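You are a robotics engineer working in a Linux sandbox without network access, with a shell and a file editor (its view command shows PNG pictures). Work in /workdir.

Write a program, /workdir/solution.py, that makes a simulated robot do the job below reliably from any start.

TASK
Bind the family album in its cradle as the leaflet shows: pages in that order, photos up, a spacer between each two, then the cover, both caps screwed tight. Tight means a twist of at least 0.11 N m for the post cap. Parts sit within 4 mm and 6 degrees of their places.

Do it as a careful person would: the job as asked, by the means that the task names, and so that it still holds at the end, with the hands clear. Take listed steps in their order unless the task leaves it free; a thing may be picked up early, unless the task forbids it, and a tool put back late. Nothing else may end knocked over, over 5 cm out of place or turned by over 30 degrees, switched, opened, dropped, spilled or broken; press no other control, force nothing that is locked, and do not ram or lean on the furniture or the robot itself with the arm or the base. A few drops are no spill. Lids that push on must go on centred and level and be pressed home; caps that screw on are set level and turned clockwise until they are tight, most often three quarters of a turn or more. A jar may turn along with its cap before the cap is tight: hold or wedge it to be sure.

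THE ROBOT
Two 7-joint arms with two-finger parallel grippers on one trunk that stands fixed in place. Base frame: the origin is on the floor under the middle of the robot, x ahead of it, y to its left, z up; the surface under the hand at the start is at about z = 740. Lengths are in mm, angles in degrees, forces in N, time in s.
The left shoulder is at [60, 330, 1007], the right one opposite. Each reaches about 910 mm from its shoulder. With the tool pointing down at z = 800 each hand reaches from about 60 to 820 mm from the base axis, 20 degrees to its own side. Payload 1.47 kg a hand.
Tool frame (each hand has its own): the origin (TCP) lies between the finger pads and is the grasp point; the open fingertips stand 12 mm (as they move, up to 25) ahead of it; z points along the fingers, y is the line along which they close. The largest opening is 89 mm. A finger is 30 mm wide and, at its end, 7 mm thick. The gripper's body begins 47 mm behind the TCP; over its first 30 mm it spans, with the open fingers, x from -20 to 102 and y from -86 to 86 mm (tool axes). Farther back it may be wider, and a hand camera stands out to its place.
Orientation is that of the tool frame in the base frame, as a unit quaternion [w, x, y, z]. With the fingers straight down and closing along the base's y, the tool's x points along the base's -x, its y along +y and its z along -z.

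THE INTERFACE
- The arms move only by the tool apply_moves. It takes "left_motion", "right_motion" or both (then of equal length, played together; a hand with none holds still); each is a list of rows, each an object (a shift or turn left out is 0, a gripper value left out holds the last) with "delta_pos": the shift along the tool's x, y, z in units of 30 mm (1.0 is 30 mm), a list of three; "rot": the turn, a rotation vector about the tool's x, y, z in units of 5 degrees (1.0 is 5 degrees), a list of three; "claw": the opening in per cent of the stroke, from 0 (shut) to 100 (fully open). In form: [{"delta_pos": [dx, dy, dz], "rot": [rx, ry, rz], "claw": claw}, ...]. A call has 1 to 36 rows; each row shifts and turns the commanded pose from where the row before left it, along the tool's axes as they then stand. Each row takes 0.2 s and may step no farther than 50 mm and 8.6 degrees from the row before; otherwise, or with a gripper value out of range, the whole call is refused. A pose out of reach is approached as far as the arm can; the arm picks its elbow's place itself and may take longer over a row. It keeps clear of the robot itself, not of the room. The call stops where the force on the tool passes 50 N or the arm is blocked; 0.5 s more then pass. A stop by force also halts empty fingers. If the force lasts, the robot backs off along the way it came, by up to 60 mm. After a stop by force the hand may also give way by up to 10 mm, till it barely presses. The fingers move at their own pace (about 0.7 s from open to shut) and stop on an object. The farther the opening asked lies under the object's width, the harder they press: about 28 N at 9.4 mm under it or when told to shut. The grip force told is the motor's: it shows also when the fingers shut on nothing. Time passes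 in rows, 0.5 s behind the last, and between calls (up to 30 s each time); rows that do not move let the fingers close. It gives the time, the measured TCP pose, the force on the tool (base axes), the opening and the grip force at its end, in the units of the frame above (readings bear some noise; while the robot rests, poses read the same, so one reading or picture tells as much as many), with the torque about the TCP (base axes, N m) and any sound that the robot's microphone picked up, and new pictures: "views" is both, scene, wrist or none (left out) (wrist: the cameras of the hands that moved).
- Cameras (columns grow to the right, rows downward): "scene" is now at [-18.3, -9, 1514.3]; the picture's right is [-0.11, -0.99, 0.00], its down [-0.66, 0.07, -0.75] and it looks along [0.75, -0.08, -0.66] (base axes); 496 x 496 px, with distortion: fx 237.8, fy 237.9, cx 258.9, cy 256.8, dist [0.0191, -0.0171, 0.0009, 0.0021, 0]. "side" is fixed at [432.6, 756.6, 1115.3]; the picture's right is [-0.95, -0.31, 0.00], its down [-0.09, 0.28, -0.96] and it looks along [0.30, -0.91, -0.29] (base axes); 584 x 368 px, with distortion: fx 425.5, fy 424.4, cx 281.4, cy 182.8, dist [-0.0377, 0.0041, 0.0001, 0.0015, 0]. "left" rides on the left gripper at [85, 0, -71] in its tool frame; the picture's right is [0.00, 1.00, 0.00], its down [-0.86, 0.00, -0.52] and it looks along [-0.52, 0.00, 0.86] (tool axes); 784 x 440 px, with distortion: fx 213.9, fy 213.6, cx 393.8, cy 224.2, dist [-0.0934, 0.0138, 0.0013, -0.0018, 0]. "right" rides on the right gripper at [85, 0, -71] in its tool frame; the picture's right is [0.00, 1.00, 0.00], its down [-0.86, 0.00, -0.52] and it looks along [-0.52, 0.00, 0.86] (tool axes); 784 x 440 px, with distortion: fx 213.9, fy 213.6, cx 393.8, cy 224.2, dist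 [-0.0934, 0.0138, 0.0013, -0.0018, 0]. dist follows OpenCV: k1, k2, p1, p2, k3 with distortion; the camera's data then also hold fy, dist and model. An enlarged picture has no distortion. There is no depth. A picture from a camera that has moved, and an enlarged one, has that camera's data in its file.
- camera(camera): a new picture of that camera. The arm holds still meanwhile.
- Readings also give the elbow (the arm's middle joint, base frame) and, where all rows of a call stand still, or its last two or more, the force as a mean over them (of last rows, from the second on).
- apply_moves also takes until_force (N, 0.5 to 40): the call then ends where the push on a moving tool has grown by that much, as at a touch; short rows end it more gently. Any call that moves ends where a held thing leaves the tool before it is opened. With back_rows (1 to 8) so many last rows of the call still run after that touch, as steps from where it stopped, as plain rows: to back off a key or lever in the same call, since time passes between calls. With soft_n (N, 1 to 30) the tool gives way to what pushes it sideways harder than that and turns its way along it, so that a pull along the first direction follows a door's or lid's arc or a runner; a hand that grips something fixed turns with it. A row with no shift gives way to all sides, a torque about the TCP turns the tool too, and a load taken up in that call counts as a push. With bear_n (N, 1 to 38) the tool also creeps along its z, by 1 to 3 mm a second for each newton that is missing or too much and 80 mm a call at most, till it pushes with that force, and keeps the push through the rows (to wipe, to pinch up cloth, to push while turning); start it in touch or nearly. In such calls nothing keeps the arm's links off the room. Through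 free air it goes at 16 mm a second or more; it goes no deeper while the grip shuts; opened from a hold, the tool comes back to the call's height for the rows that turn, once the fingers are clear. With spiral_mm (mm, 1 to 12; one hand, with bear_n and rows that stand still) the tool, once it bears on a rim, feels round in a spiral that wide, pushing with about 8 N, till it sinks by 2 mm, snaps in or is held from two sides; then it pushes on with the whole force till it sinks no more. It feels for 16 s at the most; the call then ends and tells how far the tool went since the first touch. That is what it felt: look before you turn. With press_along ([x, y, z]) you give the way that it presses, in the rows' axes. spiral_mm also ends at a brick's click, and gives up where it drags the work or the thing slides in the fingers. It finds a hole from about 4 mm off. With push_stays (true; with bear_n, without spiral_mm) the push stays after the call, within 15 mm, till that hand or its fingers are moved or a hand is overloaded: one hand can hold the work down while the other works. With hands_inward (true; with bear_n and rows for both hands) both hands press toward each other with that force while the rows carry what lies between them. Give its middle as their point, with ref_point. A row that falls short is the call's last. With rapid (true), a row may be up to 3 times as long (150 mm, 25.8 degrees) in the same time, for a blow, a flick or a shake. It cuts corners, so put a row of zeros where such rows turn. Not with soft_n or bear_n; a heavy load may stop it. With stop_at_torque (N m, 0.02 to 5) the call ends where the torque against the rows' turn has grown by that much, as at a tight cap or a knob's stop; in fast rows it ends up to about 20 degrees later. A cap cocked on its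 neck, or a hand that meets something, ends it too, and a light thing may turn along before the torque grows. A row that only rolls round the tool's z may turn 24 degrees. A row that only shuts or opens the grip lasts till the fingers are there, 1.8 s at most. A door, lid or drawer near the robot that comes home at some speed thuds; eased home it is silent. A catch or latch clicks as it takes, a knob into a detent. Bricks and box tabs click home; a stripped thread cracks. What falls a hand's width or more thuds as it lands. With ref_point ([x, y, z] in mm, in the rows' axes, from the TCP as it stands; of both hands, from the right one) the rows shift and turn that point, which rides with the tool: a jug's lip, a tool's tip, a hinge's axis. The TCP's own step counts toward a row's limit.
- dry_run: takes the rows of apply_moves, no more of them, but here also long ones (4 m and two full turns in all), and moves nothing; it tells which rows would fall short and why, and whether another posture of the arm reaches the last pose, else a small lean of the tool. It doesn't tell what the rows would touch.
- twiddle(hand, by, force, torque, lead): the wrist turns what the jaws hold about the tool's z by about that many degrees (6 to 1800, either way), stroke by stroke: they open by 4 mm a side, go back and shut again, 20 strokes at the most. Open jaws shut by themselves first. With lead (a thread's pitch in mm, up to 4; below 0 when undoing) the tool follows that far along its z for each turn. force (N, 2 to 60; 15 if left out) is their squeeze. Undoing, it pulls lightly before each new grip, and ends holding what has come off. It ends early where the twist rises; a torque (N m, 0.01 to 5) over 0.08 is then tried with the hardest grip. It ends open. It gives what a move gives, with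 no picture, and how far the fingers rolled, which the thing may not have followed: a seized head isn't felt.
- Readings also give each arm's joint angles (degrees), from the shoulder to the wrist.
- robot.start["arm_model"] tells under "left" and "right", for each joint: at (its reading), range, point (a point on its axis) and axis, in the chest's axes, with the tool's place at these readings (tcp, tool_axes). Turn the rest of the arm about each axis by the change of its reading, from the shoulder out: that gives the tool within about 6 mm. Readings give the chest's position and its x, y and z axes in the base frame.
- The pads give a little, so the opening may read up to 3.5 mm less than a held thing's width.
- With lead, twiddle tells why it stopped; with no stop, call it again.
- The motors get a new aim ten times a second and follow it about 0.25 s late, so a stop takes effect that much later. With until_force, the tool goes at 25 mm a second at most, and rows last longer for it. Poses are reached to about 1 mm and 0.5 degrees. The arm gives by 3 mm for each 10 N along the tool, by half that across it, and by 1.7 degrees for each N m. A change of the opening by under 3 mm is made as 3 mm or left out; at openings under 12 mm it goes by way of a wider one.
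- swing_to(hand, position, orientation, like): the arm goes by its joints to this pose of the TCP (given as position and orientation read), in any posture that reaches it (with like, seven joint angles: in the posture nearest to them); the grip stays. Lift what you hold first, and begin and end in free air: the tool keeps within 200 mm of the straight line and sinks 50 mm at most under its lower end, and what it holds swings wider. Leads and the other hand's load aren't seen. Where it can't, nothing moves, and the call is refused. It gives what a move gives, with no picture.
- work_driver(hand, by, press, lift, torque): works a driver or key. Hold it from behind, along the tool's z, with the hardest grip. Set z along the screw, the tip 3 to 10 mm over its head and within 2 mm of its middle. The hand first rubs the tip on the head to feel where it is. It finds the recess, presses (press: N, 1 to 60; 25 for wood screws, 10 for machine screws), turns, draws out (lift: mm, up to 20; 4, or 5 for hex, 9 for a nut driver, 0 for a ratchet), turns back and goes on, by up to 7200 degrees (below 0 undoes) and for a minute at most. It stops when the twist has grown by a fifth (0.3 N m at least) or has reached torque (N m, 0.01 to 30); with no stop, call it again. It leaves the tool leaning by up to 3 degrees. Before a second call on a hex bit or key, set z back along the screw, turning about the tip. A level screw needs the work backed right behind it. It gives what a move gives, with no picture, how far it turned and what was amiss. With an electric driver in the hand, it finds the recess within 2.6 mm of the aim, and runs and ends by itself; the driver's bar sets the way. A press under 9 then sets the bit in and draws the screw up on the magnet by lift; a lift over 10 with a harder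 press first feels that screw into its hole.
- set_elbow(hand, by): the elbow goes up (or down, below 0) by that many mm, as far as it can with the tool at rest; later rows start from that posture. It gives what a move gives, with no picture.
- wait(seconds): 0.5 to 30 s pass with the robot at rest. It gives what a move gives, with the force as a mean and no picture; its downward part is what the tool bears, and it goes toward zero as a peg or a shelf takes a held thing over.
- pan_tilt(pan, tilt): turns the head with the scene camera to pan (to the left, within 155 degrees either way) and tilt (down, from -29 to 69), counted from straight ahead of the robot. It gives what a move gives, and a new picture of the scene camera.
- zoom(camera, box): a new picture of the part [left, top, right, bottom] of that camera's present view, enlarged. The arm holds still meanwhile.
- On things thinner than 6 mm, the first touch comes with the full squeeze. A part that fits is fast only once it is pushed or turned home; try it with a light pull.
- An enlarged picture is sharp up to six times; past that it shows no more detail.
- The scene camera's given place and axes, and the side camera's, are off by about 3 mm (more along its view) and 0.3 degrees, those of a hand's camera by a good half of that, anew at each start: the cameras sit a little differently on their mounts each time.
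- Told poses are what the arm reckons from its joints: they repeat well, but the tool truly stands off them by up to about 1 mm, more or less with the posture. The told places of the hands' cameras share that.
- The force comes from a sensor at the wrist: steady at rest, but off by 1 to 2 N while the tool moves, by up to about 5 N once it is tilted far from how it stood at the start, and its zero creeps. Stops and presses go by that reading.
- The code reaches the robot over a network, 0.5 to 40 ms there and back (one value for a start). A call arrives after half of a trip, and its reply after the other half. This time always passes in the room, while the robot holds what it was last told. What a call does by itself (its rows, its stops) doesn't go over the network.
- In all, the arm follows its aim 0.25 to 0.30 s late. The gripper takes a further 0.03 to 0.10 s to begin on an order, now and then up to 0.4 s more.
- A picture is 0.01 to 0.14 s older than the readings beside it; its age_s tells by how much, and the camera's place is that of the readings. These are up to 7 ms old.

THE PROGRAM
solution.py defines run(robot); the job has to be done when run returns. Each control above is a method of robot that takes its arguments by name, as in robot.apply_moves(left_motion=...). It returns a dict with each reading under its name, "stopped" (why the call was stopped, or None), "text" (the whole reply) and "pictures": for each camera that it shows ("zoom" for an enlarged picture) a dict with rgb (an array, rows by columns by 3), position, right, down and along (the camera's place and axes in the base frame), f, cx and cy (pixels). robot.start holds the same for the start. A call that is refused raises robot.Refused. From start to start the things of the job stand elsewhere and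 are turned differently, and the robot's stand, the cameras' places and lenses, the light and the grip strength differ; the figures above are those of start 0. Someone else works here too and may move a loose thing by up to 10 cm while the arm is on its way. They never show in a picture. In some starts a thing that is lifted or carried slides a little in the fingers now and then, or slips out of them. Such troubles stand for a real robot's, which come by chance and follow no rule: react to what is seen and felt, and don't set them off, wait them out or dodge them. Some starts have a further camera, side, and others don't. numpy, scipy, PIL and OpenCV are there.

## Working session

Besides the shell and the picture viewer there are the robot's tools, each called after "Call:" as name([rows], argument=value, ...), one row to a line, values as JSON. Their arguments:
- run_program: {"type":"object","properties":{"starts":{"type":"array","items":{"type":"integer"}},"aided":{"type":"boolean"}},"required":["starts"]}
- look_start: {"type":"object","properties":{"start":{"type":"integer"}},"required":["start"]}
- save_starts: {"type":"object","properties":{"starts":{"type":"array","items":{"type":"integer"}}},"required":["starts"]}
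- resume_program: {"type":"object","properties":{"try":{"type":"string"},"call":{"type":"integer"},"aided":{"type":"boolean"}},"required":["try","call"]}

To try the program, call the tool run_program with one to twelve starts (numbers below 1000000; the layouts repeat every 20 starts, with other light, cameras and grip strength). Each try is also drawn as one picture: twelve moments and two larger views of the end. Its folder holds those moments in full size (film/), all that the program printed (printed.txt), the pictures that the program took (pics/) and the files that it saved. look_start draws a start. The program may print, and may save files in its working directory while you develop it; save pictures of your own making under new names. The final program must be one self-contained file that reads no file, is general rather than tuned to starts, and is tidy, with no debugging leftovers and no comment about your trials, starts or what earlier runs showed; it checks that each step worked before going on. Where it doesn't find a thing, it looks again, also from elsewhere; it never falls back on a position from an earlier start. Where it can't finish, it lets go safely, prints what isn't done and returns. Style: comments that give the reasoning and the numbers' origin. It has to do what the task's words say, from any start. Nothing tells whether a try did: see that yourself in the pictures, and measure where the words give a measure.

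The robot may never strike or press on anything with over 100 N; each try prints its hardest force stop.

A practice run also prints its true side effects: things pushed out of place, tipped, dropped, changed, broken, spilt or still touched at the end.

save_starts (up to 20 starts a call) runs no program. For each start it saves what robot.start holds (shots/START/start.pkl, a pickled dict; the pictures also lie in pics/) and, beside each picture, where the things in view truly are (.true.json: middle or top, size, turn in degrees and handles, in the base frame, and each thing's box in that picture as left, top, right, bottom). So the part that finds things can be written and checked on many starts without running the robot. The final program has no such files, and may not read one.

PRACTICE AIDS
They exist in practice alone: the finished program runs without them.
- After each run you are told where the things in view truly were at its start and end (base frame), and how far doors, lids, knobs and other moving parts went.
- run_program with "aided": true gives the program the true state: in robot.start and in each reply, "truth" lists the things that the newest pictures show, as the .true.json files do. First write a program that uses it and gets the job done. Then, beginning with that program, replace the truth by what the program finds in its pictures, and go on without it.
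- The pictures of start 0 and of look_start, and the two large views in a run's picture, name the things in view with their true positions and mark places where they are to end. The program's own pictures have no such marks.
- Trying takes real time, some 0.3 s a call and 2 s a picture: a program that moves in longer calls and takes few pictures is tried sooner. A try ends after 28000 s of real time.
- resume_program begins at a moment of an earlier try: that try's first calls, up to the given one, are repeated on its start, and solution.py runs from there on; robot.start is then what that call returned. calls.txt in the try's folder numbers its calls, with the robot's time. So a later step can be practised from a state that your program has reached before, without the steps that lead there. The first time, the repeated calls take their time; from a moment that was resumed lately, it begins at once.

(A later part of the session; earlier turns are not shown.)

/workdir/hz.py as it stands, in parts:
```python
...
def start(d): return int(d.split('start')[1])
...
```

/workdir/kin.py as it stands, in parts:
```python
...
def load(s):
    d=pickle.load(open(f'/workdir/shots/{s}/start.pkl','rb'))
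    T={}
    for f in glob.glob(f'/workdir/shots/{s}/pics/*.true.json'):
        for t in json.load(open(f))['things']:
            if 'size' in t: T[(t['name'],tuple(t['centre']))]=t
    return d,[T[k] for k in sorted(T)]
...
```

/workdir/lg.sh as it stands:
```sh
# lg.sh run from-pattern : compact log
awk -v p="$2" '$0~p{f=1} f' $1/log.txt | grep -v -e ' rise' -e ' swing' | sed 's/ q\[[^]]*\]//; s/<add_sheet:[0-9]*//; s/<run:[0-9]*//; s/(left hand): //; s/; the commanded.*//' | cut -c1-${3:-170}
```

```bash
cd /workdir; grep -n -B14 -A12 'TROUBLE' runs/037_start200/log.txt | head -60 | cut -c1-220; echo; grep 'lay_sheet' runs/037_start200/log.txt | grep ' l ' | cut -c1-140 | head -40
```

```text
292-250 t380 r draw_sheet:988<add_sheet:951 p[749.7, -348.4, 934.4] q[-15, 49, 11, 55, 18, 76, -96] F[-0.1, 0.0, 0.0] T[0.0, 0.03, -0.01] w7.6 g0   
293-251 t381 r draw_sheet:989<add_sheet:951 p[750.0, -348.5, 934.4] q[-15, 48, 11, 55, 18, 76, -96] F[0.7, 0.0, 0.0] T[-0.03, -0.09, 0.06] w3.2 g21   
294-252 t382 r carry:249<draw_sheet:996 p[748.2, -348.5, 967.8] q[-15, 49, 11, 50, 17, 81, -94] F[-0.1, 0.1, -0.6] T[-0.02, -0.01, -0.01] w2.7 g21   
295-253 t385 r carry:249<draw_sheet:997 p[756.3, -250.6, 1083.0] q[-31, 56, 37, 56, 56, 82, -105] F[-0.1, -0.2, -0.7] T[-0.03, 0.02, 0.02] w2.7 g21   
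296-254 t391 r carry:249<draw_sheet:998 p[484.6, -39.8, 1129.4] q[-72, -71, 55, 102, 64, 92, -6] F[-0.1, -0.1, -0.3] T[0.02, 0.03, -0.01] w2.7 g21   
297-255 t395 l swing:206<pass_sheet:1006 p[392.3, 120.1, 1058.8] q[57, -27, 8, 169, -116, 82, -32] F[0.5, 0.4, 0.3] T[0.03, 0.03, -0.09] w7.6 g0 like[60, -27, 5, 169, -116, 83, -33]  
298-   #58 locate: pass_sheet 0.29 0.85 p[ 518.01  -39.47 1033.26] r[-69.4 -69.3 -69.4] moved p[-1.43 -1.86  0.56] r[ 0.  0. -0.]
299-257 t398 l pass_sheet:1014<add_sheet:952 p[390.7, -40.1, 1057.9] q[174, -35, -92, 143, -129, 121, -48] F[0.7, 0.3, 0.2] T[0.03, 0.03, -0.07] w29.7 g0   
300-258 t399 l pass_sheet:1015<add_sheet:952 p[463.5, -40.3, 1073.0] q[166, -34, -94, 138, -137, 109, -52] F[0.6, 0.4, 0.1] T[0.03, 0.01, -0.09] w29.7 g0   
301-259 t400 l pass_sheet:1016<add_sheet:952 p[463.7, -40.1, 1073.1] q[166, -34, -94, 138, -137, 109, -52] F[0.7, 1.1, 0.3] T[0.02, 0.02, -0.07] w2.7 g21   
302-260 t402 r pass_sheet:1021<add_sheet:952 p[484.5, -40.1, 1129.5] q[-72, -71, 55, 102, 64, 92, -6] F[0.1, 0.0, 0.2] T[0.0, 0.04, 0.0] w30.0 g0   
303-261 t404 r pass_sheet:1022<add_sheet:952 p[427.4, -210.1, 1136.0] q[-66, -71, 41, 125, 55, 92, -27] F[0.1, -0.1, 0.0] T[0.03, 0.04, 0.0] w30.0 g0   
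304-262 t406 l lay_sheet:1061<add_sheet:953 p[655.9, -117.1, 1009.8] q[175, -53, -116, 103, -157, 73, -141] F[0.5, 0.4, 0.2] T[0.01, 0.06, -0.1] w2.7 g21   
305-263 t408 l lay_sheet:1062<add_sheet:953 p[655.6, -115.9, 882.8] q[176, -75, -116, 102, -175, 82, -142] F[0.6, 0.5, 0.3] T[0.01, 0.07, -0.12] w2.7 g21   
306:   #58 attempt: TROUBLE the cover the left hand did not get to [ 656. -117.  861.]: 22 mm and 0 degrees short
307-264 t409 r clear:765<attempt:751 p[427.8, -209.6, 1135.9] q[-66, -71, 41, 124, 55, 92, -27] F[-0.1, -0.2, 0.2] T[0.03, 0.01, 0.0] w38.1 g0   
308-265 t410 r clear:766<attempt:751 p[398.7, -209.6, 1199.9] q[-66, -67, 34, 115, 49, 99, -25] F[0.0, 0.1, 0.3] T[-0.01, 0.05, -0.01] w38.1 g0   
309-266 t411 r rise:267<park:794 p[398.7, -209.4, 1199.8] q[-66, -67, 34, 115, 49, 99, -25] F[0.1, 0.0, 0.2] T[0.01, 0.05, 0.0] w38.1 g0   
310-267 t413 r swing:206<park:795 p[330.1, -480.5, 1099.5] q[-30, -32, 1, 125, 0, 88, -29] F[0.0, 0.1, 0.3] T[-0.01, 0.02, -0.01] w38.1 g0 like[-31, -32, 2, 125, 1, 88, -30]  
311-268 t415 l rise:267<park:794 p[656.4, -116.5, 1120.2] q[168, -55, -99, 100, -153, 71, -157] F[1.0, 0.6, -0.6] T[0.0, 0.03, -0.13] w2.7 g21   
312:   #58 attempt: TROUBLE the cover swing_to was refused: it found no way there; nothing moved
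313-270 t416 l rise:267<park:794 p[656.6, -116.4, 1120.8] q[168, -55, -99, 100, -153, 71, -157] F[0.6, 0.5, -0.4] T[0.01, 0.05, -0.11] w2.7 g21   
314:   #58 attempt: TROUBLE the cover swing_to was refused: it found no way there; nothing moved
315-272 t416 l rise:267<park:794 p[656.6, -116.4, 1120.6] q[168, -55, -99, 100, -153, 71, -157] F[0.6, 0.5, -0.4] T[0.01, 0.05, -0.12] w2.7 g21   
316:   #58 attempt: TROUBLE the cover swing_to was refused: it found no way there; nothing moved
317-274 t417 l rise:267<park:794 p[656.6, -116.4, 1120.7] q[168, -55, -99, 100, -153, 71, -157] F[0.6, 0.5, -0.4] T[0.0, 0.04, -0.12] w2.7 g21   
318:   #58 attempt: TROUBLE the cover swing_to was refused: it found no way there; nothing moved
319-276 t418 l rise:267<park:794 p[656.6, -116.4, 1120.7] q[168, -55, -99, 100, -153, 71, -157] F[0.5, 0.4, -0.4] T[0.0, 0.05, -0.11] w2.7 g21   
320:   #58 attempt: TROUBLE the cover swing_to was refused: it found no way there; nothing moved
321-278 t418 l rise:267<park:794 p[656.6, -116.4, 1120.7] q[168, -55, -99, 100, -153, 71, -157] F[0.6, 0.5, -0.3] T[0.01, 0.05, -0.12] w2.7 g21   
322:   #58 attempt: TROUBLE the cover swing_to was refused: it found no way there; nothing moved
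323-280 t419 l rise:267<park:794 p[656.6, -116.4, 1120.7] q[168, -55, -99, 100, -153, 71, -157] F[0.5, 0.5, -0.3] T[0.01, 0.06, -0.12] w2.7 g21   
324:   #58 attempt: TROUBLE the cover swing_to was refused: it found no way there; nothing moved
325-282 t420 l rise:267<put_back:255 p[656.6, -116.4, 1120.7] q[168, -55, -99, 100, -153, 71, -157] F[0.6, 0.5, -0.3] T[0.01, 0.05, -0.12] w2.7 g22   
326-283 t422 l put_back:256<clear:762 p[655.2, -79.3, 1011.6] q[164, -59, -106, 110, -163, 75, -146] F[0.4, 0.4, -0.3] T[0.0, 0.06, -0.1] w2.7 g21   
327-284 t429 l put_back:257<clear:762 p[654.7, -78.0, 837.5] q[175, -71, -125, 106, -176, 82, -133] F[0.6, 0.4, -0.3] T[0.01, 0.07, -0.11] w2.7 g21   
328-285 t430 l clear:765<run:1458 p[654.7, -78.0, 837.4] q[175, -71, -125, 106, -176, 82, -133] F[0.7, 0.6, -0.1] T[0.04, 0.05, -0.11] w11.1 g0   
329-286 t432 l clear:766<run:1458 p[587.2, -64.9, 834.4] q[173, -68, -124, 120, -175, 93, -132] F[0.8, 0.5, 0.1] T[0.04, 0.05, -0.11] w10.8 g0   
330-287 t434 l rise:267<park:794 p[587.4, -66.4, 1061.1] q[155, -50, -96, 124, -154, 80, -146] F[0.9, 0.7, 0.3] T[0.02, 0.04, -0.16] w10.8 g0   
331-288 t438 l swing:206<park:795 p[330.2, 480.2, 1100.2] q[-30, -32, 0, 124, 0, 88, -29] F[0.3, 0.3, 0.2] T[-0.04, 0.03, -0.03] w10.8 g0 like[-31, -32, 2, 125, 1, 88, -30]  

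52 t88 l lay_sheet:1061<add_sheet:953 p[654.8, -105.2, 1010.2] q[47, 30, -4, 102, -138, 51, -110] F[0.4, 0.3, 0.1] T[0.0, 0.05, -0.07] w1.9 
53 t89 l lay_sheet:1062<add_sheet:953 p[655.0, -105.4, 859.7] q[48, 48, -4, 99, -142, 63, -99] F[0.3, 0.3, 0.1] T[0.01, 0.05, -0.07] w1.9 g2
56 t93 l lay_sheet:1066<add_sheet:953 p[654.5, -67.6, 850.8] q[47, 46, -5, 105, -145, 65, -94] F[0.2, 0.6, 0.1] T[0.01, 0.04, -0.11] w1.9 g2
58 t94 l line_up:1049<lay_sheet:1068 p[656.2, -69.9, 837.4] q[47, 48, -5, 103, -144, 66, -94] F[0.3, 0.3, 0.2] T[0.0, 0.05, -0.07] w1.9 g20 
60 t97 l lay_sheet:1070<add_sheet:953 p[656.0, -69.4, 814.9] q[47, 51, -5, 102, -144, 67, -93] F[0.3, 0.5, 0.1] T[0.01, 0.05, -0.11] w1.9 g2
61 t98 l lay_sheet:1076<add_sheet:953 p[655.4, -69.7, 814.7] q[47, 51, -5, 102, -144, 67, -93] F[0.4, 0.4, -0.3] T[0.02, 0.02, -0.07] w6.8 g
62 t100 l lay_sheet:1079<add_sheet:953 p[655.7, -145.9, 819.4] q[49, 58, -1, 88, -138, 63, -104] F[0.4, 0.4, 0.0] T[0.02, 0.01, -0.08] w6.8 
63 t102 l lay_sheet:1080<add_sheet:953 p[587.8, -70.5, 938.4] q[52, 27, -4, 119, -139, 64, -103] F[0.3, 0.5, 0.2] T[0.02, 0.03, -0.09] w6.8 
111 t175 l lay_sheet:1061<add_sheet:953 p[658.8, -113.7, 1011.3] q[47, 31, -4, 99, -135, 51, -112] F[0.1, 0.4, 0.0] T[0.0, 0.06, -0.1] w1.9 
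112 t177 l lay_sheet:1062<add_sheet:953 p[658.8, -113.1, 859.9] q[49, 49, -4, 96, -139, 62, -101] F[0.4, 0.5, 0.0] T[-0.01, 0.02, -0.1] w1.9
115 t182 l lay_sheet:1066<add_sheet:953 p[656.7, -75.3, 850.7] q[48, 46, -5, 103, -143, 64, -96] F[0.2, 0.1, 0.0] T[0.0, 0.05, -0.05] w1.9 g
117 t183 l line_up:1049<lay_sheet:1068 p[658.4, -76.9, 837.7] q[48, 49, -5, 101, -142, 65, -96] F[0.5, 0.1, 0.0] T[-0.01, 0.05, -0.05] w1.9 
119 t185 l lay_sheet:1070<add_sheet:953 p[658.4, -77.6, 815.2] q[48, 52, -5, 99, -142, 66, -95] F[0.5, 0.5, 0.1] T[0.0, 0.05, -0.12] w1.9 g2
120 t186 l lay_sheet:1076<add_sheet:953 p[658.3, -77.6, 815.4] q[48, 52, -5, 99, -142, 66, -95] F[0.4, 0.5, -0.1] T[0.02, 0.04, -0.1] w7.3 g
121 t188 l lay_sheet:1079<add_sheet:953 p[659.1, -153.4, 820.7] q[46, 59, 3, 85, -138, 64, -108] F[0.5, 0.1, 0.2] T[0.02, 0.05, -0.06] w6.8 
122 t190 l lay_sheet:1080<add_sheet:953 p[589.0, -80.2, 937.9] q[32, 29, 19, 118, -140, 70, -111] F[0.1, 0.4, 0.1] T[0.01, 0.04, -0.09] w6.8
168 t260 l lay_sheet:1061<add_sheet:953 p[657.0, -116.5, 1009.7] q[48, 32, -3, 99, -134, 52, -113] F[0.5, 0.9, 0.0] T[0.0, 0.02, -0.16] w1.9
169 t262 l lay_sheet:1062<add_sheet:953 p[656.7, -116.6, 859.3] q[49, 50, -3, 96, -138, 63, -102] F[0.7, 0.5, 0.1] T[0.0, 0.04, -0.12] w1.9 
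172 t266 l lay_sheet:1066<add_sheet:953 p[654.6, -76.8, 850.6] q[48, 47, -5, 102, -142, 65, -96] F[0.3, 0.3, 0.5] T[0.01, 0.08, -0.07] w1.9 
174 t267 l line_up:1049<lay_sheet:1068 p[655.6, -78.5, 837.9] q[48, 49, -5, 101, -141, 66, -96] F[0.6, 0.3, 0.3] T[0.0, 0.08, -0.09] w1.9 g2
176 t268 l line_up:1049<lay_sheet:1068 p[655.9, -78.7, 838.3] q[48, 49, -5, 101, -141, 65, -96] F[0.7, 0.4, 0.1] T[0.0, 0.05, -0.11] w1.9 g2
178 t270 l lay_sheet:1070<add_sheet:953 p[656.2, -78.7, 819.6] q[48, 52, -5, 100, -141, 66, -95] F[0.7, 0.4, 0.3] T[0.0, 0.08, -0.1] w1.9 g2
179 t271 l lay_sheet:1076<add_sheet:953 p[656.3, -78.8, 819.9] q[48, 52, -5, 100, -141, 66, -95] F[0.7, 0.5, 0.1] T[0.03, 0.07, -0.1] w8.1 g
180 t273 l lay_sheet:1079<add_sheet:953 p[657.3, -154.5, 824.8] q[50, 58, -2, 85, -135, 63, -107] F[0.6, 0.4, -0.2] T[-0.01, -0.01, -0.1] w8
181 t275 l lay_sheet:1080<add_sheet:953 p[588.5, -82.6, 942.8] q[52, 28, -2, 117, -136, 64, -106] F[0.7, 0.4, 0.2] T[0.02, 0.03, -0.11] w8.1
227 t344 l lay_sheet:1061<add_sheet:953 p[658.1, -117.5, 1009.7] q[53, 32, -9, 98, -133, 50, -112] F[0.6, 0.4, 0.5] T[0.01, 0.11, -0.09] w1.
228 t346 l lay_sheet:1062<add_sheet:953 p[657.5, -116.7, 859.8] q[53, 50, -8, 95, -136, 60, -100] F[0.6, 0.4, 0.3] T[0.01, 0.06, -0.1] w1.9 
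231 t352 l lay_sheet:1066<add_sheet:953 p[655.9, -79.0, 850.7] q[52, 47, -10, 102, -140, 62, -94] F[0.4, 0.6, 0.2] T[0.01, 0.05, -0.12] w1.9
233 t353 l line_up:1049<lay_sheet:1068 p[657.0, -80.2, 837.8] q[52, 50, -10, 100, -140, 63, -94] F[0.5, 0.5, 0.3] T[0.01, 0.07, -0.11] w1.9 
235 t354 l lay_sheet:1070<add_sheet:953 p[657.4, -80.0, 825.0] q[52, 51, -10, 99, -140, 64, -93] F[0.5, 0.8, 0.3] T[0.02, 0.06, -0.09] w1.9 
236 t356 l lay_sheet:1076<add_sheet:953 p[657.4, -80.0, 825.1] q[52, 51, -10, 99, -140, 64, -93] F[0.6, 0.3, 0.2] T[0.03, 0.06, -0.11] w8.1 
237 t358 l lay_sheet:1079<add_sheet:953 p[659.1, -155.0, 830.7] q[54, 58, -8, 84, -133, 59, -105] F[0.4, 0.5, 0.1] T[0.02, 0.02, -0.12] w7.6
238 t360 l lay_sheet:1080<add_sheet:953 p[589.2, -82.9, 948.7] q[58, 28, -9, 116, -135, 61, -105] F[0.4, 0.5, 0.2] T[0.02, 0.04, -0.11] w7.6
262 t406 l lay_sheet:1061<add_sheet:953 p[655.9, -117.1, 1009.8] q[175, -53, -116, 103, -157, 73, -141] F[0.5, 0.4, 0.2] T[0.01, 0.06, -0.1]
263 t408 l lay_sheet:1062<add_sheet:953 p[655.6, -115.9, 882.8] q[176, -75, -116, 102, -175, 82, -142] F[0.6, 0.5, 0.3] T[0.01, 0.07, -0.12]
```

```bash
cd /workdir; cat runs/037_start200/calls.txt | sed -n '268,282p' | cut -c1-400; grep -E 'check_stack|set_cap|calibrate:' runs/037_start201/log.txt | grep '#' | cut -c1-200
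```

```text
268 414.7 s apply_moves
269 415.5 s apply_moves
270 416.2 s apply_moves
271 417.0 s apply_moves
272 417.7 s apply_moves
273 418.5 s apply_moves
274 419.2 s apply_moves
275 420.0 s apply_moves
276 421.8 s apply_moves
277 429.4 s apply_moves
278 430.5 s apply_moves
279 432.1 s apply_moves
280 433.9 s apply_moves
281 438.5 s swing_to
   #7 calibrate: [560.49 -39.77 788.     2.71   0.37  -2.83] [0.09]
   #10 calibrate: [558.55 -39.35 788.    -0.16   1.39  -1.19] [0.46]
   #19 locate: check_stack 0.77 0.96 p[556.87  43.07 792.18] r[-0.   0.6  1.1] moved p[-1.31 -5.36  2.18] r[-0.   0.6  1. ]
   #25 locate: check_stack 0.70 1.00 p[559.93  43.11 794.34] r[ 0.  -0.2  0.8] moved p[0.27 0.63 1.34] r[-0.  -0.2  0.1]
   #31 locate: check_stack 0.67 0.95 p[556.78  40.32 797.22] r[-0.   0.6  1.3] moved p[-0.61 -2.37  2.22] r[0.  0.6 0.3]
   #37 locate: check_stack 0.72 1.00 p[560.15  39.91 798.78] r[-0.   0.4  0.9] moved p[ 0.5  -0.47  0.78] r[0.  0.4 0.1]
   #43 locate: check_stack 0.69 0.96 p[556.79  40.23 801.56] r[-0.   1.1  1.3] moved p[-0.75 -0.71  1.56] r[0.  1.1 0.2]
   #49 locate: check_stack 0.76 1.00 p[559.84  39.36 803.89] r[-0.   0.5  1.1] moved p[ 0.01 -0.79  0.89] r[-0.   0.5  0.2]
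   #55 locate: check_stack 0.71 1.00 p[556.94  40.17 806.33] r[-0.   0.8  1.3] moved p[-0.6  -0.29  1.33] r[-0.   0.8  0.2]
   #61 locate: check_stack 0.56 1.00 p[557.03  40.07 808.09] r[-0.   0.2  1.5] moved p[0.28 0.21 0.09] r[-0.   0.2  0. ]
   #69 set_cap: 0.21
   #77 set_cap: 5.21
   #85 set_cap: 4.82
   #92 set_cap: 5.04
   #99 set_cap: 4.74
   #106 set_cap: 4.77
   #113 set_cap: 5.19
   #121 set_cap: 4.57
```

```bash
cd /workdir; for d in runs/037_start20[0-6] runs/036_start3; do echo $d; grep -E ' l (swing:[0-9]*<pass_sheet|pass_sheet)' $d/log.txt | awk '{print}' | sed 's/.* p\[/p[/; s/ F\[.*g[0-9]* / /' | awk 'NR%4==1||NR%4==2{printf "%s ",$0} NR%4==0{print ""}'; done | cut -c1-200
```

```text
runs/037_start200
p[392.2, 120.8, 1059.5] q[56, -28, 9, 169, -116, 81, -33] like[59, -27, 6, 169, -116, 82, -33]   p[391.4, -40.8, 1058.5] q[59, 4, 18, 140, -108, 93, -36]    
p[391.5, 120.3, 1057.5] q[56, -28, 9, 169, -115, 81, -32] like[59, -27, 6, 169, -116, 82, -33]   p[391.4, -39.5, 1059.6] q[59, 3, 18, 140, -108, 93, -36]    
p[392.1, 119.3, 1059.9] q[56, -27, 9, 169, -115, 81, -33] like[59, -27, 6, 169, -115, 83, -33]   p[390.5, -41.0, 1060.1] q[60, 3, 18, 140, -107, 92, -36]    
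p[393.1, 119.5, 1058.3] q[62, -26, 3, 169, -117, 84, -33] like[61, -27, 4, 169, -117, 84, -33]   p[392.0, -40.9, 1058.5] q[66, 3, 11, 140, -108, 92, -36]    
p[392.3, 120.1, 1058.8] q[57, -27, 8, 169, -116, 82, -32] like[60, -27, 5, 169, -116, 83, -33]   p[390.7, -40.1, 1057.9] q[174, -35, -92, 143, -129, 121, -48]    
runs/037_start201
p[391.5, 120.0, 1059.5] q[56, -27, 9, 169, -115, 81, -33] like[58, -27, 7, 169, -116, 82, -33]   p[392.0, -41.0, 1057.8] q[59, 4, 18, 140, -108, 93, -36]    
p[391.9, 119.2, 1059.4] q[57, -27, 8, 169, -115, 82, -33] like[59, -27, 6, 169, -116, 83, -33]   p[393.3, -40.8, 1059.4] q[60, 4, 17, 140, -108, 93, -36]    
p[392.1, 118.7, 1059.7] q[56, -27, 10, 169, -115, 81, -33] like[58, -27, 7, 169, -116, 82, -33]   p[391.5, -41.4, 1059.3] q[59, 2, 18, 140, -107, 90, -37]    
p[392.1, 119.1, 1058.6] q[57, -26, 8, 169, -115, 83, -32] like[60, -26, 5, 169, -116, 84, -33]   p[391.3, -42.9, 1057.6] q[61, 2, 16, 139, -106, 89, -38]    
p[392.1, 119.1, 1060.0] q[56, -28, 9, 169, -115, 81, -33] like[58, -27, 7, 169, -116, 82, -33]   p[391.3, -42.0, 1058.8] q[59, 2, 18, 140, -107, 91, -37]    
runs/037_start202
p[392.8, 119.5, 1059.3] q[55, -27, 10, 169, -115, 81, -32] like[57, -27, 8, 169, -115, 82, -33]   p[393.9, -40.5, 1060.6] q[58, 3, 19, 140, -108, 92, -36]    
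p[392.1, 119.5, 1060.0] q[54, -28, 11, 169, -115, 80, -33] like[56, -28, 9, 169, -115, 81, -33]   p[393.9, -39.9, 1059.5] q[56, 3, 20, 140, -108, 92, -36]    
p[393.0, 120.4, 1060.2] q[69, -28, -4, 169, -118, 86, -36] like[72, -28, -7, 170, -118, 87, -36]   p[395.1, -40.4, 1060.9] q[72, 3, 4, 140, -108, 91, -36]    
p[392.6, 119.8, 1059.2] q[62, -27, 3, 169, -117, 84, -33] like[61, -27, 4, 169, -117, 84, -33]   p[392.5, -40.7, 1059.4] q[66, 1, 10, 140, -106, 88, -38]    
p[392.7, 120.2, 1058.9] q[56, -27, 8, 169, -116, 82, -33] like[59, -27, 6, 169, -116, 83, -33]   p[391.4, -41.2, 1041.3] q[60, 6, 17, 140, -108, 95, -34]    
runs/037_start203
p[392.7, 119.5, 1060.3] q[54, -28, 11, 169, -115, 80, -33] like[56, -28, 9, 169, -116, 81, -33]   p[396.3, -42.1, 1059.9] q[57, 4, 19, 140, -109, 92, -36]    
p[391.8, 120.1, 1059.5] q[55, -28, 10, 169, -115, 81, -33] like[58, -27, 8, 169, -116, 82, -33]   p[396.7, -39.4, 1059.5] q[58, 3, 18, 140, -109, 92, -36]    
p[392.5, 120.2, 1059.3] q[54, -28, 10, 169, -116, 80, -33] like[57, -28, 8, 169, -116, 81, -33]   p[395.0, -41.0, 1060.8] q[57, 2, 19, 140, -107, 89, -38]    
runs/037_start204
p[391.8, 119.8, 1060.1] q[54, -28, 11, 169, -115, 80, -33] like[56, -28, 9, 169, -115, 81, -33]   p[392.7, -41.9, 1060.0] q[57, 3, 20, 140, -108, 92, -36]    
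p[392.8, 119.5, 1059.2] q[56, -27, 9, 169, -115, 82, -32] like[58, -27, 7, 169, -116, 82, -33]   p[392.7, -41.7, 1060.4] q[59, 3, 18, 140, -108, 92, -36]    
p[393.4, 119.1, 1059.3] q[62, -26, 3, 169, -117, 84, -33] like[61, -27, 4, 169, -117, 84, -33]   p[393.4, -41.0, 1059.2] q[66, 4, 11, 140, -108, 93, -36]    
p[393.2, 120.5, 1059.5] q[57, -27, 8, 169, -116, 82, -33] like[59, -27, 6, 169, -116, 83, -33]   p[393.5, -41.5, 1059.5] q[60, 4, 17, 140, -108, 93, -36]    
p[392.4, 119.1, 1060.1] q[55, -28, 10, 169, -115, 81, -32] like[57, -28, 8, 169, -116, 81, -33]   p[391.3, -41.0, 1061.2] q[58, 3, 19, 140, -108, 92, -36]    
runs/037_start205
p[391.6, 119.1, 1058.3] q[56, -27, 10, 169, -115, 82, -33] like[58, -27, 7, 169, -115, 83, -33]   p[392.0, -41.6, 1059.0] q[59, 4, 18, 140, -108, 93, -36]    
p[392.4, 118.3, 1059.7] q[56, -26, 10, 168, -115, 82, -32] like[58, -27, 7, 169, -115, 83, -33]   p[393.4, -41.7, 1057.5] q[59, 4, 18, 140, -108, 94, -36]    
p[393.1, 119.3, 1058.6] q[55, -27, 10, 169, -116, 81, -33] like[58, -27, 7, 169, -116, 82, -33]   p[392.5, -40.2, 1057.1] q[58, 4, 18, 140, -108, 93, -36]    
p[391.9, 120.9, 1059.8] q[53, -28, 12, 169, -115, 80, -32] like[55, -28, 9, 169, -116, 81, -33]   p[392.9, -39.9, 1058.7] q[56, 4, 21, 140, -108, 93, -36]    
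p[392.0, 119.4, 1059.8] q[57, -28, 8, 169, -116, 81, -33] like[59, -27, 6, 169, -116, 82, -33]   p[393.6, -40.6, 1058.0] q[60, 4, 17, 140, -109, 93, -35]    
runs/037_start206
p[392.8, 120.3, 1059.0] q[55, -28, 10, 169, -116, 80, -32] like[57, -28, 8, 169, -116, 81, -33]   p[390.3, -41.8, 1059.3] q[58, 3, 19, 140, -108, 92, -36]    
p[391.9, 119.6, 1059.0] q[55, -27, 10, 169, -115, 81, -32] like[58, -27, 7, 169, -116, 82, -33]   p[391.5, -42.1, 1057.3] q[58, 4, 19, 140, -108, 93, -36]    
p[392.4, 119.3, 1059.2] q[56, -27, 10, 169, -115, 81, -32] like[58, -27, 7, 169, -115, 82, -33]   p[391.1, -42.9, 1058.7] q[59, 4, 18, 140, -108, 93, -36]    
p[392.2, 120.2, 1059.8] q[53, -28, 11, 169, -115, 80, -32] like[56, -28, 9, 169, -116, 81, -33]   p[390.7, -40.3, 1058.6] q[173, -30, -91, 143, -124, 116, -47]    
runs/036_start3
p[391.4, 120.6, 1060.1] q[68, -28, -3, 169, -117, 86, -35] like[72, -28, -6, 169, -118, 87, -36]   p[390.5, -40.9, 1060.5] q[72, 3, 5, 140, -107, 92, -37]    
p[391.9, 120.2, 1058.8] q[56, -27, 9, 169, -116, 82, -32] like[58, -27, 7, 169, -116, 82, -33]   p[389.7, -41.6, 1059.2] q[59, 3, 18, 140, -108, 93, -36]    
p[392.0, 118.0, 1060.1] q[56, -27, 10, 168, -115, 82, -33] like[58, -27, 7, 169, -115, 82, -33]   p[390.4, -40.9, 1060.1] q[59, 3, 18, 140, -108, 93, -36]    
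p[392.4, 120.5, 1058.9] q[56, -27, 8, 169, -116, 82, -32] like[59, -28, 6, 169, -116, 82, -33]   p[390.7, -40.4, 1058.6] q[60, 3, 17, 140, -108, 93, -36]    
p[392.7, 118.8, 1058.6] q[57, -27, 8, 168, -115, 82, -33] like[59, -27, 6, 169, -116, 83, -33]   p[391.0, -40.1, 1060.1] q[60, 3, 17, 140, -108, 92, -36]    
```

```bash
cd /workdir; sh lg.sh runs/037_start201 'take_cap' 170 | head -60; python - <<'E'
import pickle
s=pickle.load(open('shots/1/start.pkl','rb'))
print(s['arm_model']['left']['range'])
E
```

```text
290 t433 l find_upright_cap:1291<take_cap:1339 p[429.3, 211.8, 852.0] F[-1.2, 1.1, 0.1] T[-0.18, -0.12, -0.08] w88.5 g0   
   #65 find_upright_cap: 0.84 0.50 0.01 p[463.14 200.67 756.  ] r[0. 0. 0.] p[461.84 203.37 756.  ] r[  0.   0. -60.]
292 t435 l take_cap:1350<add_cap:1411 p[460.8, 201.0, 811.9] F[0.2, 0.6, 0.1] T[-0.1, 0.02, 0.0] w31.6 g0   
   #66 locate: see_cap_face 0.88 0.94 p[463.1  200.97 756.  ] r[0. 0. 0.] moved p[-0.05  0.3   0.  ] r[0. 0. 0.]
294 t436 l pick:1163<take_cap:1353 p[470.5, 200.3, 786.2] F[0.2, 0.6, 0.3] T[-0.09, 0.02, 0.0] w31.6 g0   
295 t437 l pick:1164<take_cap:1353 p[470.9, 200.6, 772.1] F[0.0, 0.4, 0.1] T[-0.06, 0.0, 0.0] w31.6 g0   
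   #66 pick: 7.96
296 t438 l pick:1170<take_cap:1353 p[470.8, 200.7, 772.1] F[0.1, 0.5, 0.2] T[-0.07, 0.01, 0.0] w19.9 g28   
297 t439 l carry:249<pick:1173 p[470.6, 200.6, 797.3] F[0.0, 0.4, 0.0] T[-0.07, -0.01, 0.01] w19.9 g28   
299 t442 l carry:249<set_cap:1382 p[562.7, 69.4, 866.5] F[0.0, 0.6, -0.3] T[-0.09, 0.0, 0.01] w19.9 g28   
   #67 find_posts: 0.86 1.00 p[560.19  47.25 815.  ] r[0.  0.  0.7]
   #68 locate: see_held_cap 0.83 1.00 p[555.21  73.   850.87] r[  0.1  -0.1 -27.2] moved p[0.   0.03 0.49] r[0. 0. 0.]
302 t443 l set_cap:1385<add_cap:1412 p[610.1, 48.6, 854.0] F[0.0, 0.5, 0.0] T[-0.09, -0.02, 0.01] w19.9 g28   
303 t444 l touch:1377<set_cap:1386 p[610.4, 49.0, 844.4] F[0.1, 0.6, 0.3] T[-0.09, 0.01, 0.0] w19.9 g27   
304 t445 l touch:1378<set_cap:1386 p[610.3, 48.9, 842.5] F[0.1, 0.7, 0.8] T[-0.1, 0.0, 0.01] w19.9 g28  stopped in row 3 the force on the tool changed by as much as was a
   #69 locate: see_held_cap 0.47 0.69 p[602.86  52.63 826.21] r[ -0.   -0.  -27.2] moved p[ 0.    0.18 -0.68] r[0. 0. 0.]
   #69 set_cap: 0.21
306 t446 l touch:1377<set_cap:1392 p[607.1, 44.5, 845.6] F[0.3, 0.8, -0.1] T[-0.12, 0.03, 0.0] w19.9 g28   
307 t448 l touch:1378<set_cap:1392 p[607.4, 44.7, 838.0] F[0.2, 0.5, 0.2] T[-0.11, 0.0, 0.01] w19.9 g28  stopped in row 6 the force on the tool changed by as much as was 
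   #70 locate: see_held_cap 0.36 0.56 p[599.49  47.63 819.05] r[ -0.    0.1 -27.7] moved p[-0.   -0.98 -2.67] r[0. 0. 0.]
   #70 attempt: TROUBLE the far cap it has slid in the fingers
310 t453 l put_back:256<clear:762 p[469.8, 199.6, 796.0] F[0.0, 1.0, 0.3] T[-0.15, 0.0, 0.01] w20.3 g28   
311 t455 l put_back:257<clear:762 p[469.8, 200.0, 773.3] F[0.2, 0.9, 1.0] T[-0.11, 0.02, 0.0] w20.3 g28  stopped in row 1 the force on the tool changed by as much as was 
312 t456 l clear:765<attempt:751 p[469.8, 200.0, 773.3] F[0.1, 0.9, 0.6] T[-0.14, 0.0, 0.0] w28.1 g0   
313 t457 l clear:766<attempt:751 p[469.8, 199.9, 843.6] F[-0.1, 0.9, 0.1] T[-0.14, -0.03, -0.01] w28.1 g0   
317 t465 r view_album:874<find_parts:1135 p[528.9, -26.8, 924.3] F[0.4, 0.0, 0.6] T[-0.03, 0.06, 0.04] w88.9 g0   
   #71 locate: see_album 0.64 0.85 p[562.47 -28.08 808.  ] r[  0.    0.  -88.7] moved p[-2.64  1.3   0.  ] r[0.  0.  0.5]
322 t473 l find_parts:1142<find_upright_cap:1289 p[531.6, 21.1, 963.7] F[-1.1, 1.8, -0.1] T[-0.28, -0.14, -0.1] w88.9 g0   
   #72 see_caps: 0.76 0.91 [465.03 196.9  756.  ]
   #72 see_caps: 0.17 0.78 [526.3   54.14 819.  ]
   #72 see_caps: 0.16 0.72 [586.48 137.15 756.  ]
   #72 see_caps: 0.14 0.66 [564.75 138.9  756.  ]
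   #72 locate: find_parts 0.59 0.66 p[534.58 235.47 755.  ] r[ 0.   0.  -4.3] moved p[1.19 4.36 0.  ] r[0. 0. 0.]
324 t476 l find_upright_cap:1291<take_cap:1339 p[430.5, 208.7, 851.1] F[-0.9, 1.1, -0.1] T[-0.21, -0.12, -0.1] w88.9 g0   
   #73 find_upright_cap: 0.82 0.49 0.01 p[462.93 200.4  756.  ] r[0. 0. 0.] p[465.03 199.9  756.  ] r[  0.   0. -10.]
326 t478 l take_cap:1350<add_cap:1411 p[461.0, 200.5, 811.7] F[0.3, 0.1, 0.0] T[-0.05, 0.03, -0.01] w31.6 g0   
   #74 locate: see_cap_face 0.85 0.88 p[462.93 200.5  756.  ] r[0. 0. 0.] moved p[-0.   0.1  0. ] r[0. 0. 0.]
328 t480 l pick:1163<take_cap:1353 p[469.6, 199.3, 786.8] F[0.1, 0.7, 0.3] T[-0.11, 0.01, 0.0] w31.6 g0   
329 t481 l pick:1164<take_cap:1353 p[470.0, 199.7, 772.5] F[0.1, 0.8, 0.3] T[-0.13, 0.01, 0.0] w31.6 g0   
   #74 pick: 7.53
330 t482 l pick:1170<take_cap:1353 p[469.7, 199.4, 772.2] F[0.1, 1.0, -0.1] T[-0.15, 0.01, 0.0] w19.9 g28   
331 t483 l carry:249<pick:1173 p[469.5, 199.4, 797.2] F[0.5, 0.4, 0.0] T[-0.08, 0.05, 0.01] w19.9 g29   
333 t486 l carry:249<set_cap:1382 p[563.1, 71.1, 867.3] F[0.4, 0.7, -0.1] T[-0.1, 0.04, 0.0] w19.9 g28   
   #75 find_posts: 0.84 1.00 p[559.71  48.14 815.  ] r[0.  0.  1.3]
   #76 locate: see_held_cap 0.73 1.00 p[556.07  74.   852.1 ] r[ -0.1  -0.1 -27.1] moved p[ 0.   -1.2   1.01] r[0. 0. 0.]
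336 t488 l set_cap:1385<add_cap:1412 p[609.5, 50.4, 853.0] F[0.5, 0.9, -0.3] T[-0.13, 0.07, 0.0] w19.9 g28   
337 t489 l touch:1377<set_cap:1386 p[609.7, 50.3, 846.4] F[-0.8, 1.1, 3.9] T[-0.07, 0.08, -0.01] w19.9 g28   
338 t490 l touch:1378<set_cap:1386 p[609.8, 50.3, 846.5] F[0.4, 0.6, 0.7] T[-0.12, 0.03, 0.0] w19.9 g28  stopped in row 3 the force on the tool changed by as much as was 
   #77 locate: see_held_cap 0.47 0.94 p[602.89  53.45 831.21] r[ -0.1  -0.1 -27.1] moved p[ 0.    0.28 -0.09] r[0. 0. 0.]
   #77 set_cap: 5.21
   #77 attempt: TROUBLE the far cap its post is not where it was seen
341 t495 l put_back:256<clear:762 p[469.2, 200.7, 796.9] F[0.4, 0.9, -0.2] T[-0.14, 0.04, 0.0] w19.9 g28   
342 t496 l put_back:257<clear:762 p[470.2, 200.4, 772.3] F[0.4, 0.9, -0.4] T[-0.14, 0.05, 0.0] w19.9 g28   
343 t498 l clear:765<attempt:751 p[470.2, 200.4, 772.4] F[0.2, 0.8, -0.1] T[-0.12, 0.02, 0.0] w28.1 g0   
344 t499 l clear:766<attempt:751 p[469.9, 200.7, 842.1] F[0.2, 0.8, -0.2] T[-0.12, 0.02, 0.0] w28.1 g0   
348 t507 r view_album:874<find_parts:1135 p[529.1, -25.5, 933.8] F[0.0, -0.6, -0.1] T[0.07, -0.06, 0.06] w88.9 g0   
   #78 locate: see_album 0.65 0.90 p[562.63 -28.2  808.  ] r[  0.    0.  -88.8] moved p[-1.61  1.24  0.  ] r[ 0.   0.  -0.1]
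353 t515 l find_parts:1142<find_upright_cap:1289 p[531.5, 19.4, 963.1] F[-1.1, 1.5, 0.0] T[-0.23, -0.12, -0.09] w88.9 g0   
   #79 see_caps: 0.76 0.69 [465.29 198.12 756.  ]
   #79 see_caps: 0.16 0.78 [567.61 138.99 756.  ]
[[-175.0, 175.0], [-116.0, 118.0], [-175.0, 175.0], [-3.0, 181.0], [-175.0, 175.0], [-95.0, 178.0], [-175.0, 175.0]]
```

```bash
cd /workdir; ls runs/037_start201/ | grep jpg | head -90 | tr '\n' ' '; cat tile.py; cd runs/037_start201; python ../../tile.py ../../v/a.jpg 3 0.6 007*.jpg 014*.jpg 019*.jpg 020*.jpg 022*.jpg 067*.jpg 069*.jpg 070*.jpg 077*.jpg
```

```text
001_overviews.jpg 002_see_leaflet.jpg 003_overviews.jpg 004_overviews.jpg 005_calibrate.jpg 006_calibrate.jpg 007_calibrate.jpg 008_calibrate.jpg 009_calibrate.jpg 010_calibrate.jpg 011_overviews.jpg 012_see_rack.jpg 013_draw_sheet.jpg 014_pass_sheet.jpg 015_see_posts.jpg 016_see_holes.jpg 017_see_holes.jpg 018_see_holes.jpg 019_check_stack.jpg 020_find_parts.jpg 021_take_spacer.jpg 022_see_posts.jpg 023_see_held_spacer.jpg 024_see_held_spacer.jpg 025_check_stack.jpg 026_draw_sheet.jpg 027_pass_sheet.jpg 028_see_posts.jpg 029_see_holes.jpg 030_see_holes.jpg 031_check_stack.jpg 032_find_parts.jpg 033_take_spacer.jpg 034_see_posts.jpg 035_see_held_spacer.jpg 036_see_held_spacer.jpg 037_check_stack.jpg 038_draw_sheet.jpg 039_pass_sheet.jpg 040_see_posts.jpg 041_see_holes.jpg 042_see_holes.jpg 043_check_stack.jpg 044_find_parts.jpg 045_take_spacer.jpg 046_see_posts.jpg 047_see_held_spacer.jpg 048_see_held_spacer.jpg 049_check_stack.jpg 050_draw_sheet.jpg 051_pass_sheet.jpg 052_see_posts.jpg 053_see_holes.jpg 054_see_holes.jpg 055_check_stack.jpg 056_draw_sheet.jpg 057_pass_sheet.jpg 058_see_posts.jpg 059_see_holes.jpg 060_see_holes.jpg 061_check_stack.jpg 062_view_album.jpg 063_view_album.jpg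 064_find_parts.jpg 065_find_upright_cap.jpg 066_see_cap_face.jpg 067_see_posts.jpg 068_see_held_cap.jpg 069_see_held_cap.jpg 070_see_held_cap.jpg 071_view_album.jpg 072_find_parts.jpg 073_find_upright_cap.jpg 074_see_cap_face.jpg 075_see_posts.jpg 076_see_held_cap.jpg 077_see_held_cap.jpg 078_view_album.jpg 079_find_parts.jpg 080_find_parts.jpg 081_find_upright_cap.jpg 082_see_cap_face.jpg 083_see_posts.jpg 084_see_held_cap.jpg 085_see_held_cap.jpg 086_view_album.jpg 087_find_parts.jpg 088_find_upright_cap.jpg 089_see_cap_face.jpg 090_see_posts.jpg import cv2,sys,numpy as np
# tile.py out ncols scale files...
out=sys.argv[1]; nc=int(sys.argv[2]); sc=float(sys.argv[3])
ims=[]
for f in sys.argv[4:]:
    im=cv2.imread(f)
    if sc!=1: im=cv2.resize(im,None,fx=sc,fy=sc,interpolation=cv2.INTER_AREA if sc<1 else cv2.INTER_CUBIC)
    cv2.putText(im,'/'.join(f.split('/')[-1:])[:-4],(3,14),0,0.5,(0,255,255),1)
    ims.append(im)
h=max(i.shape[0] for i in ims); w=max(i.shape[1] for i in ims)
ims=[cv2.copyMakeBorder(i,0,h-i.shape[0],0,w-i.shape[1],0) for i in ims]
while len(ims)%nc: ims.append(np.zeros_like(ims[0]))
cv2.imwrite(out,np.vstack([np.hstack(ims[i:i+nc]) for i in range(0,len(ims),nc)]))
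```

View /workdir/v/a.jpg

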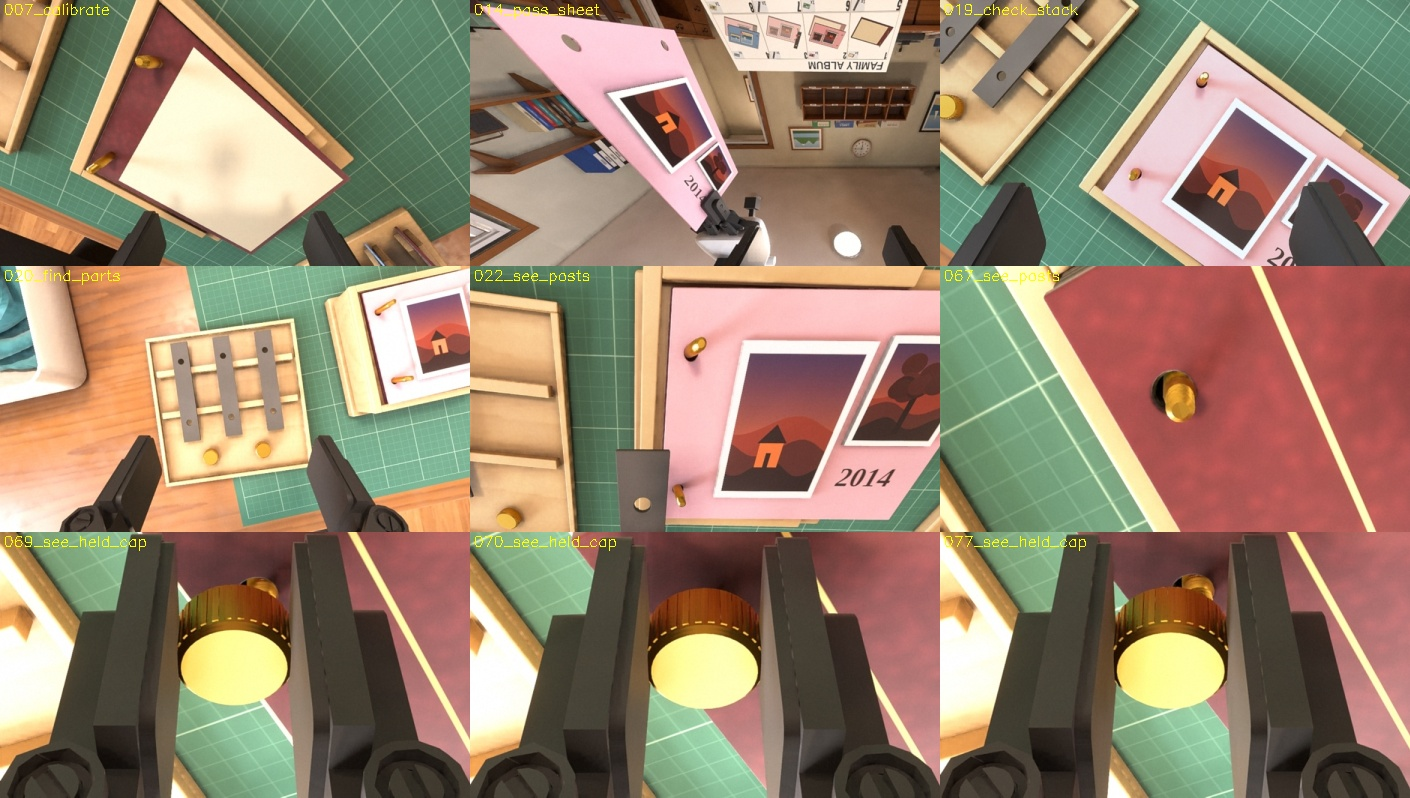

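```bash
cd /workdir; sh lg.sh runs/037_start201 'pass_sheet' 170 | head -42;  cd runs/037_start201; python ../../tile.py ../../v/a.jpg 2 0.9 015*.jpg 018*.jpg 019*.jpg 062*.jpg
```

```text
   #14 locate: pass_sheet 0.81 1.00 p[ 520.11  -39.71 1033.45] r[-69.3 -69.2 -69.1] moved p[-1.55  0.41  0.04] r[-0.  -0.   0.1]
47 t81 l pass_sheet:1014 p[392.0, -41.0, 1057.8] F[-1.6, 0.8, -0.3] T[-0.02, 0.02, -0.27] w30.4 g0   
48 t83 l pass_sheet:1015 p[466.2, -40.2, 1073.8] F[-1.7, 1.0, -0.2] T[-0.02, 0.02, -0.3] w30.4 g0   
49 t84 l pass_sheet:1016 p[466.4, -40.2, 1073.7] F[-1.1, 0.4, 0.1] T[-0.03, 0.06, -0.26] w2.0 g24   
50 t85 r pass_sheet:1021 p[494.6, -39.8, 1127.1] F[-0.1, 0.2, -0.2] T[-0.03, 0.0, 0.0] w30.0 g0   
51 t87 r pass_sheet:1022 p[454.6, -209.8, 1137.3] F[-0.1, -0.1, -0.3] T[0.01, 0.01, 0.0] w30.0 g0   
52 t89 l lay_sheet:1061 p[505.5, -105.6, 1010.1] F[-2.0, 1.2, -0.2] T[-0.08, 0.0, -0.23] w2.0 g24   
53 t91 l lay_sheet:1062 p[505.5, -105.9, 860.0] F[-1.9, 1.5, -0.4] T[-0.07, -0.01, -0.29] w2.0 g24   
54 t94 r lay_sheet:1064 p[529.5, 21.8, 921.0] F[0.0, 0.1, 0.0] T[-0.01, -0.03, 0.02] w88.9 g0   
   #15 find_posts: 0.83 1.00 p[558.16  48.44 815.63] r[0.  0.  0.2]
56 t95 l lay_sheet:1066 p[505.2, -68.3, 851.5] F[-2.0, 1.4, 0.1] T[-0.06, 0.06, -0.26] w2.0 g24   
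   #16 locate: see_holes 0.18 0.21 p[549.98  38.05 835.74] r[-9.  -0.2 -3. ] moved p[ -8.31 -10.91   0.71] r[ 0.  -0.  -3.4]
   #17 locate: see_holes 0.89 1.00 p[544.27  59.93 833.31] r[-9.   0.5  6.5] moved p[-13.87  11.12   1.74] r[-0.   0.   6.1]
   #17 see_holes: 1.00 p[-13.91  11.08   2.73] r[-0.   0.   6.1]
59 t96 l line_up:1049<lay_sheet:1068 p[505.5, -75.0, 838.3] F[-1.7, 1.6, -0.2] T[-0.06, 0.01, -0.27] w2.0 g24   
   #18 locate: see_holes 0.89 0.98 p[558.47  48.04 820.53] r[-9.2 -0.1  0.3] moved p[ 0.03 -0.12 -1.09] r[ 0.  -0.   0.1]
   #18 see_holes: 1.00 p[ 0.   -0.03 -1.09] r[-0.   0.   0.1]
   #18 line_up: 0.40
61 t98 l lay_sheet:1070 p[505.1, -74.5, 816.1] F[-2.1, 1.8, -0.4] T[-0.07, -0.01, -0.27] w2.0 g24   
   #18 lay_sheet: [-0.01 -0.02  0.  ]
62 t100 l lay_sheet:1076 p[505.1, -74.5, 815.9] F[-1.7, 1.7, -0.5] T[-0.04, -0.01, -0.28] w8.2 g0   
63 t101 l lay_sheet:1079 p[505.5, -150.6, 822.1] F[-2.1, 1.6, -0.3] T[-0.04, -0.02, -0.25] w8.2 g0   
64 t104 l lay_sheet:1080 p[438.6, -69.5, 938.7] F[-2.0, 1.7, -0.3] T[-0.05, -0.01, -0.28] w8.2 g0   
   #19 locate: check_stack 0.77 0.96 p[556.87  43.07 792.18] r[-0.   0.6  1.1] moved p[-1.31 -5.36  2.18] r[-0.   0.6  1. ]
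72 t116 l find_parts:1142<take_spacer:1191 p[499.7, 232.3, 911.1] F[-1.0, 0.6, -0.2] T[-0.13, -0.13, -0.06] w88.9 g0   
   #20 see_spacers: 0.69 1.00 p[552.11 174.54 758.21] r[ 0.   0.  -4.3] 0.76
   #20 see_spacers: 0.67 1.00 p[560.64 284.4  758.23] r[ 0.   0.  -4.2] 0.79
   #20 see_spacers: 0.65 1.00 p[556.51 229.36 758.34] r[ 0.   0.  -4.4] 0.77
   #20 see_spacers: 0.56 0.95 p[469.01 392.83 754.96] r[  0.    0.  -46.3] 0.25
   #20 see_spacers: 0.50 0.68 p[405.87  99.93 755.38] r[ 0.   0.  21.7] 0.16
   #20 see_spacers: 0.47 0.77 p[531.41 176.04 757.52] r[ 0.   0.  -4.3] 0.08
   #20 locate: find_parts 0.86 0.97 p[534.51 230.87 755.  ] r[ 0.   0.  -4.1] moved p[-1.1   5.79  0.  ] r[0.  0.  1.9]
74 t119 l take_spacer:1201<add_spacer:1238 p[532.0, 174.1, 817.0] F[0.0, 0.5, 0.0] T[-0.07, 0.0, 0.01] w36.3 g0   
   #21 locate: take_spacer 0.73 1.00 p[551.46 174.12 759.02] r[-0.  -0.4 -4.4] moved p[-0.62 -0.47  0.81] r[-0.  -0.4 -0. ]
76 t121 l pick:1163<take_spacer:1211 p[551.6, 174.8, 785.9] F[-0.2, -0.2, -0.2] T[0.04, -0.02, 0.01] w36.3 g0   
77 t123 l pick:1164<take_spacer:1211 p[552.0, 174.9, 772.0] F[0.0, 0.4, 0.4] T[-0.05, 0.0, 0.01] w35.9 g0   
   #21 pick: 10.06
78 t124 l pick:1170<take_spacer:1211 p[551.9, 174.9, 771.9] F[0.0, 0.2, 0.4] T[-0.02, 0.0, 0.01] w21.8 g28   
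79 t125 l carry:249<pick:1173 p[551.6, 174.8, 797.0] F[0.0, 0.3, 0.0] T[-0.04, 0.0, 0.01] w21.8 g28   
81 t128 l carry:249<add_spacer:1240 p[496.7, 66.7, 861.4] F[0.0, 0.3, 0.0] T[-0.05, 0.01, 0.01] w21.8 g28   
   #22 find_posts: 0.69 1.00 p[559.66  42.47 814.64] r[0.  0.  0.7]
   #23 locate: see_held_spacer 0.73 0.96 p[495.9   65.93 848.29] r[-0.1  0.1  1.1] moved p[-0.41  0.08  0.78] r[ 0.  -0.1 -0.2]
```

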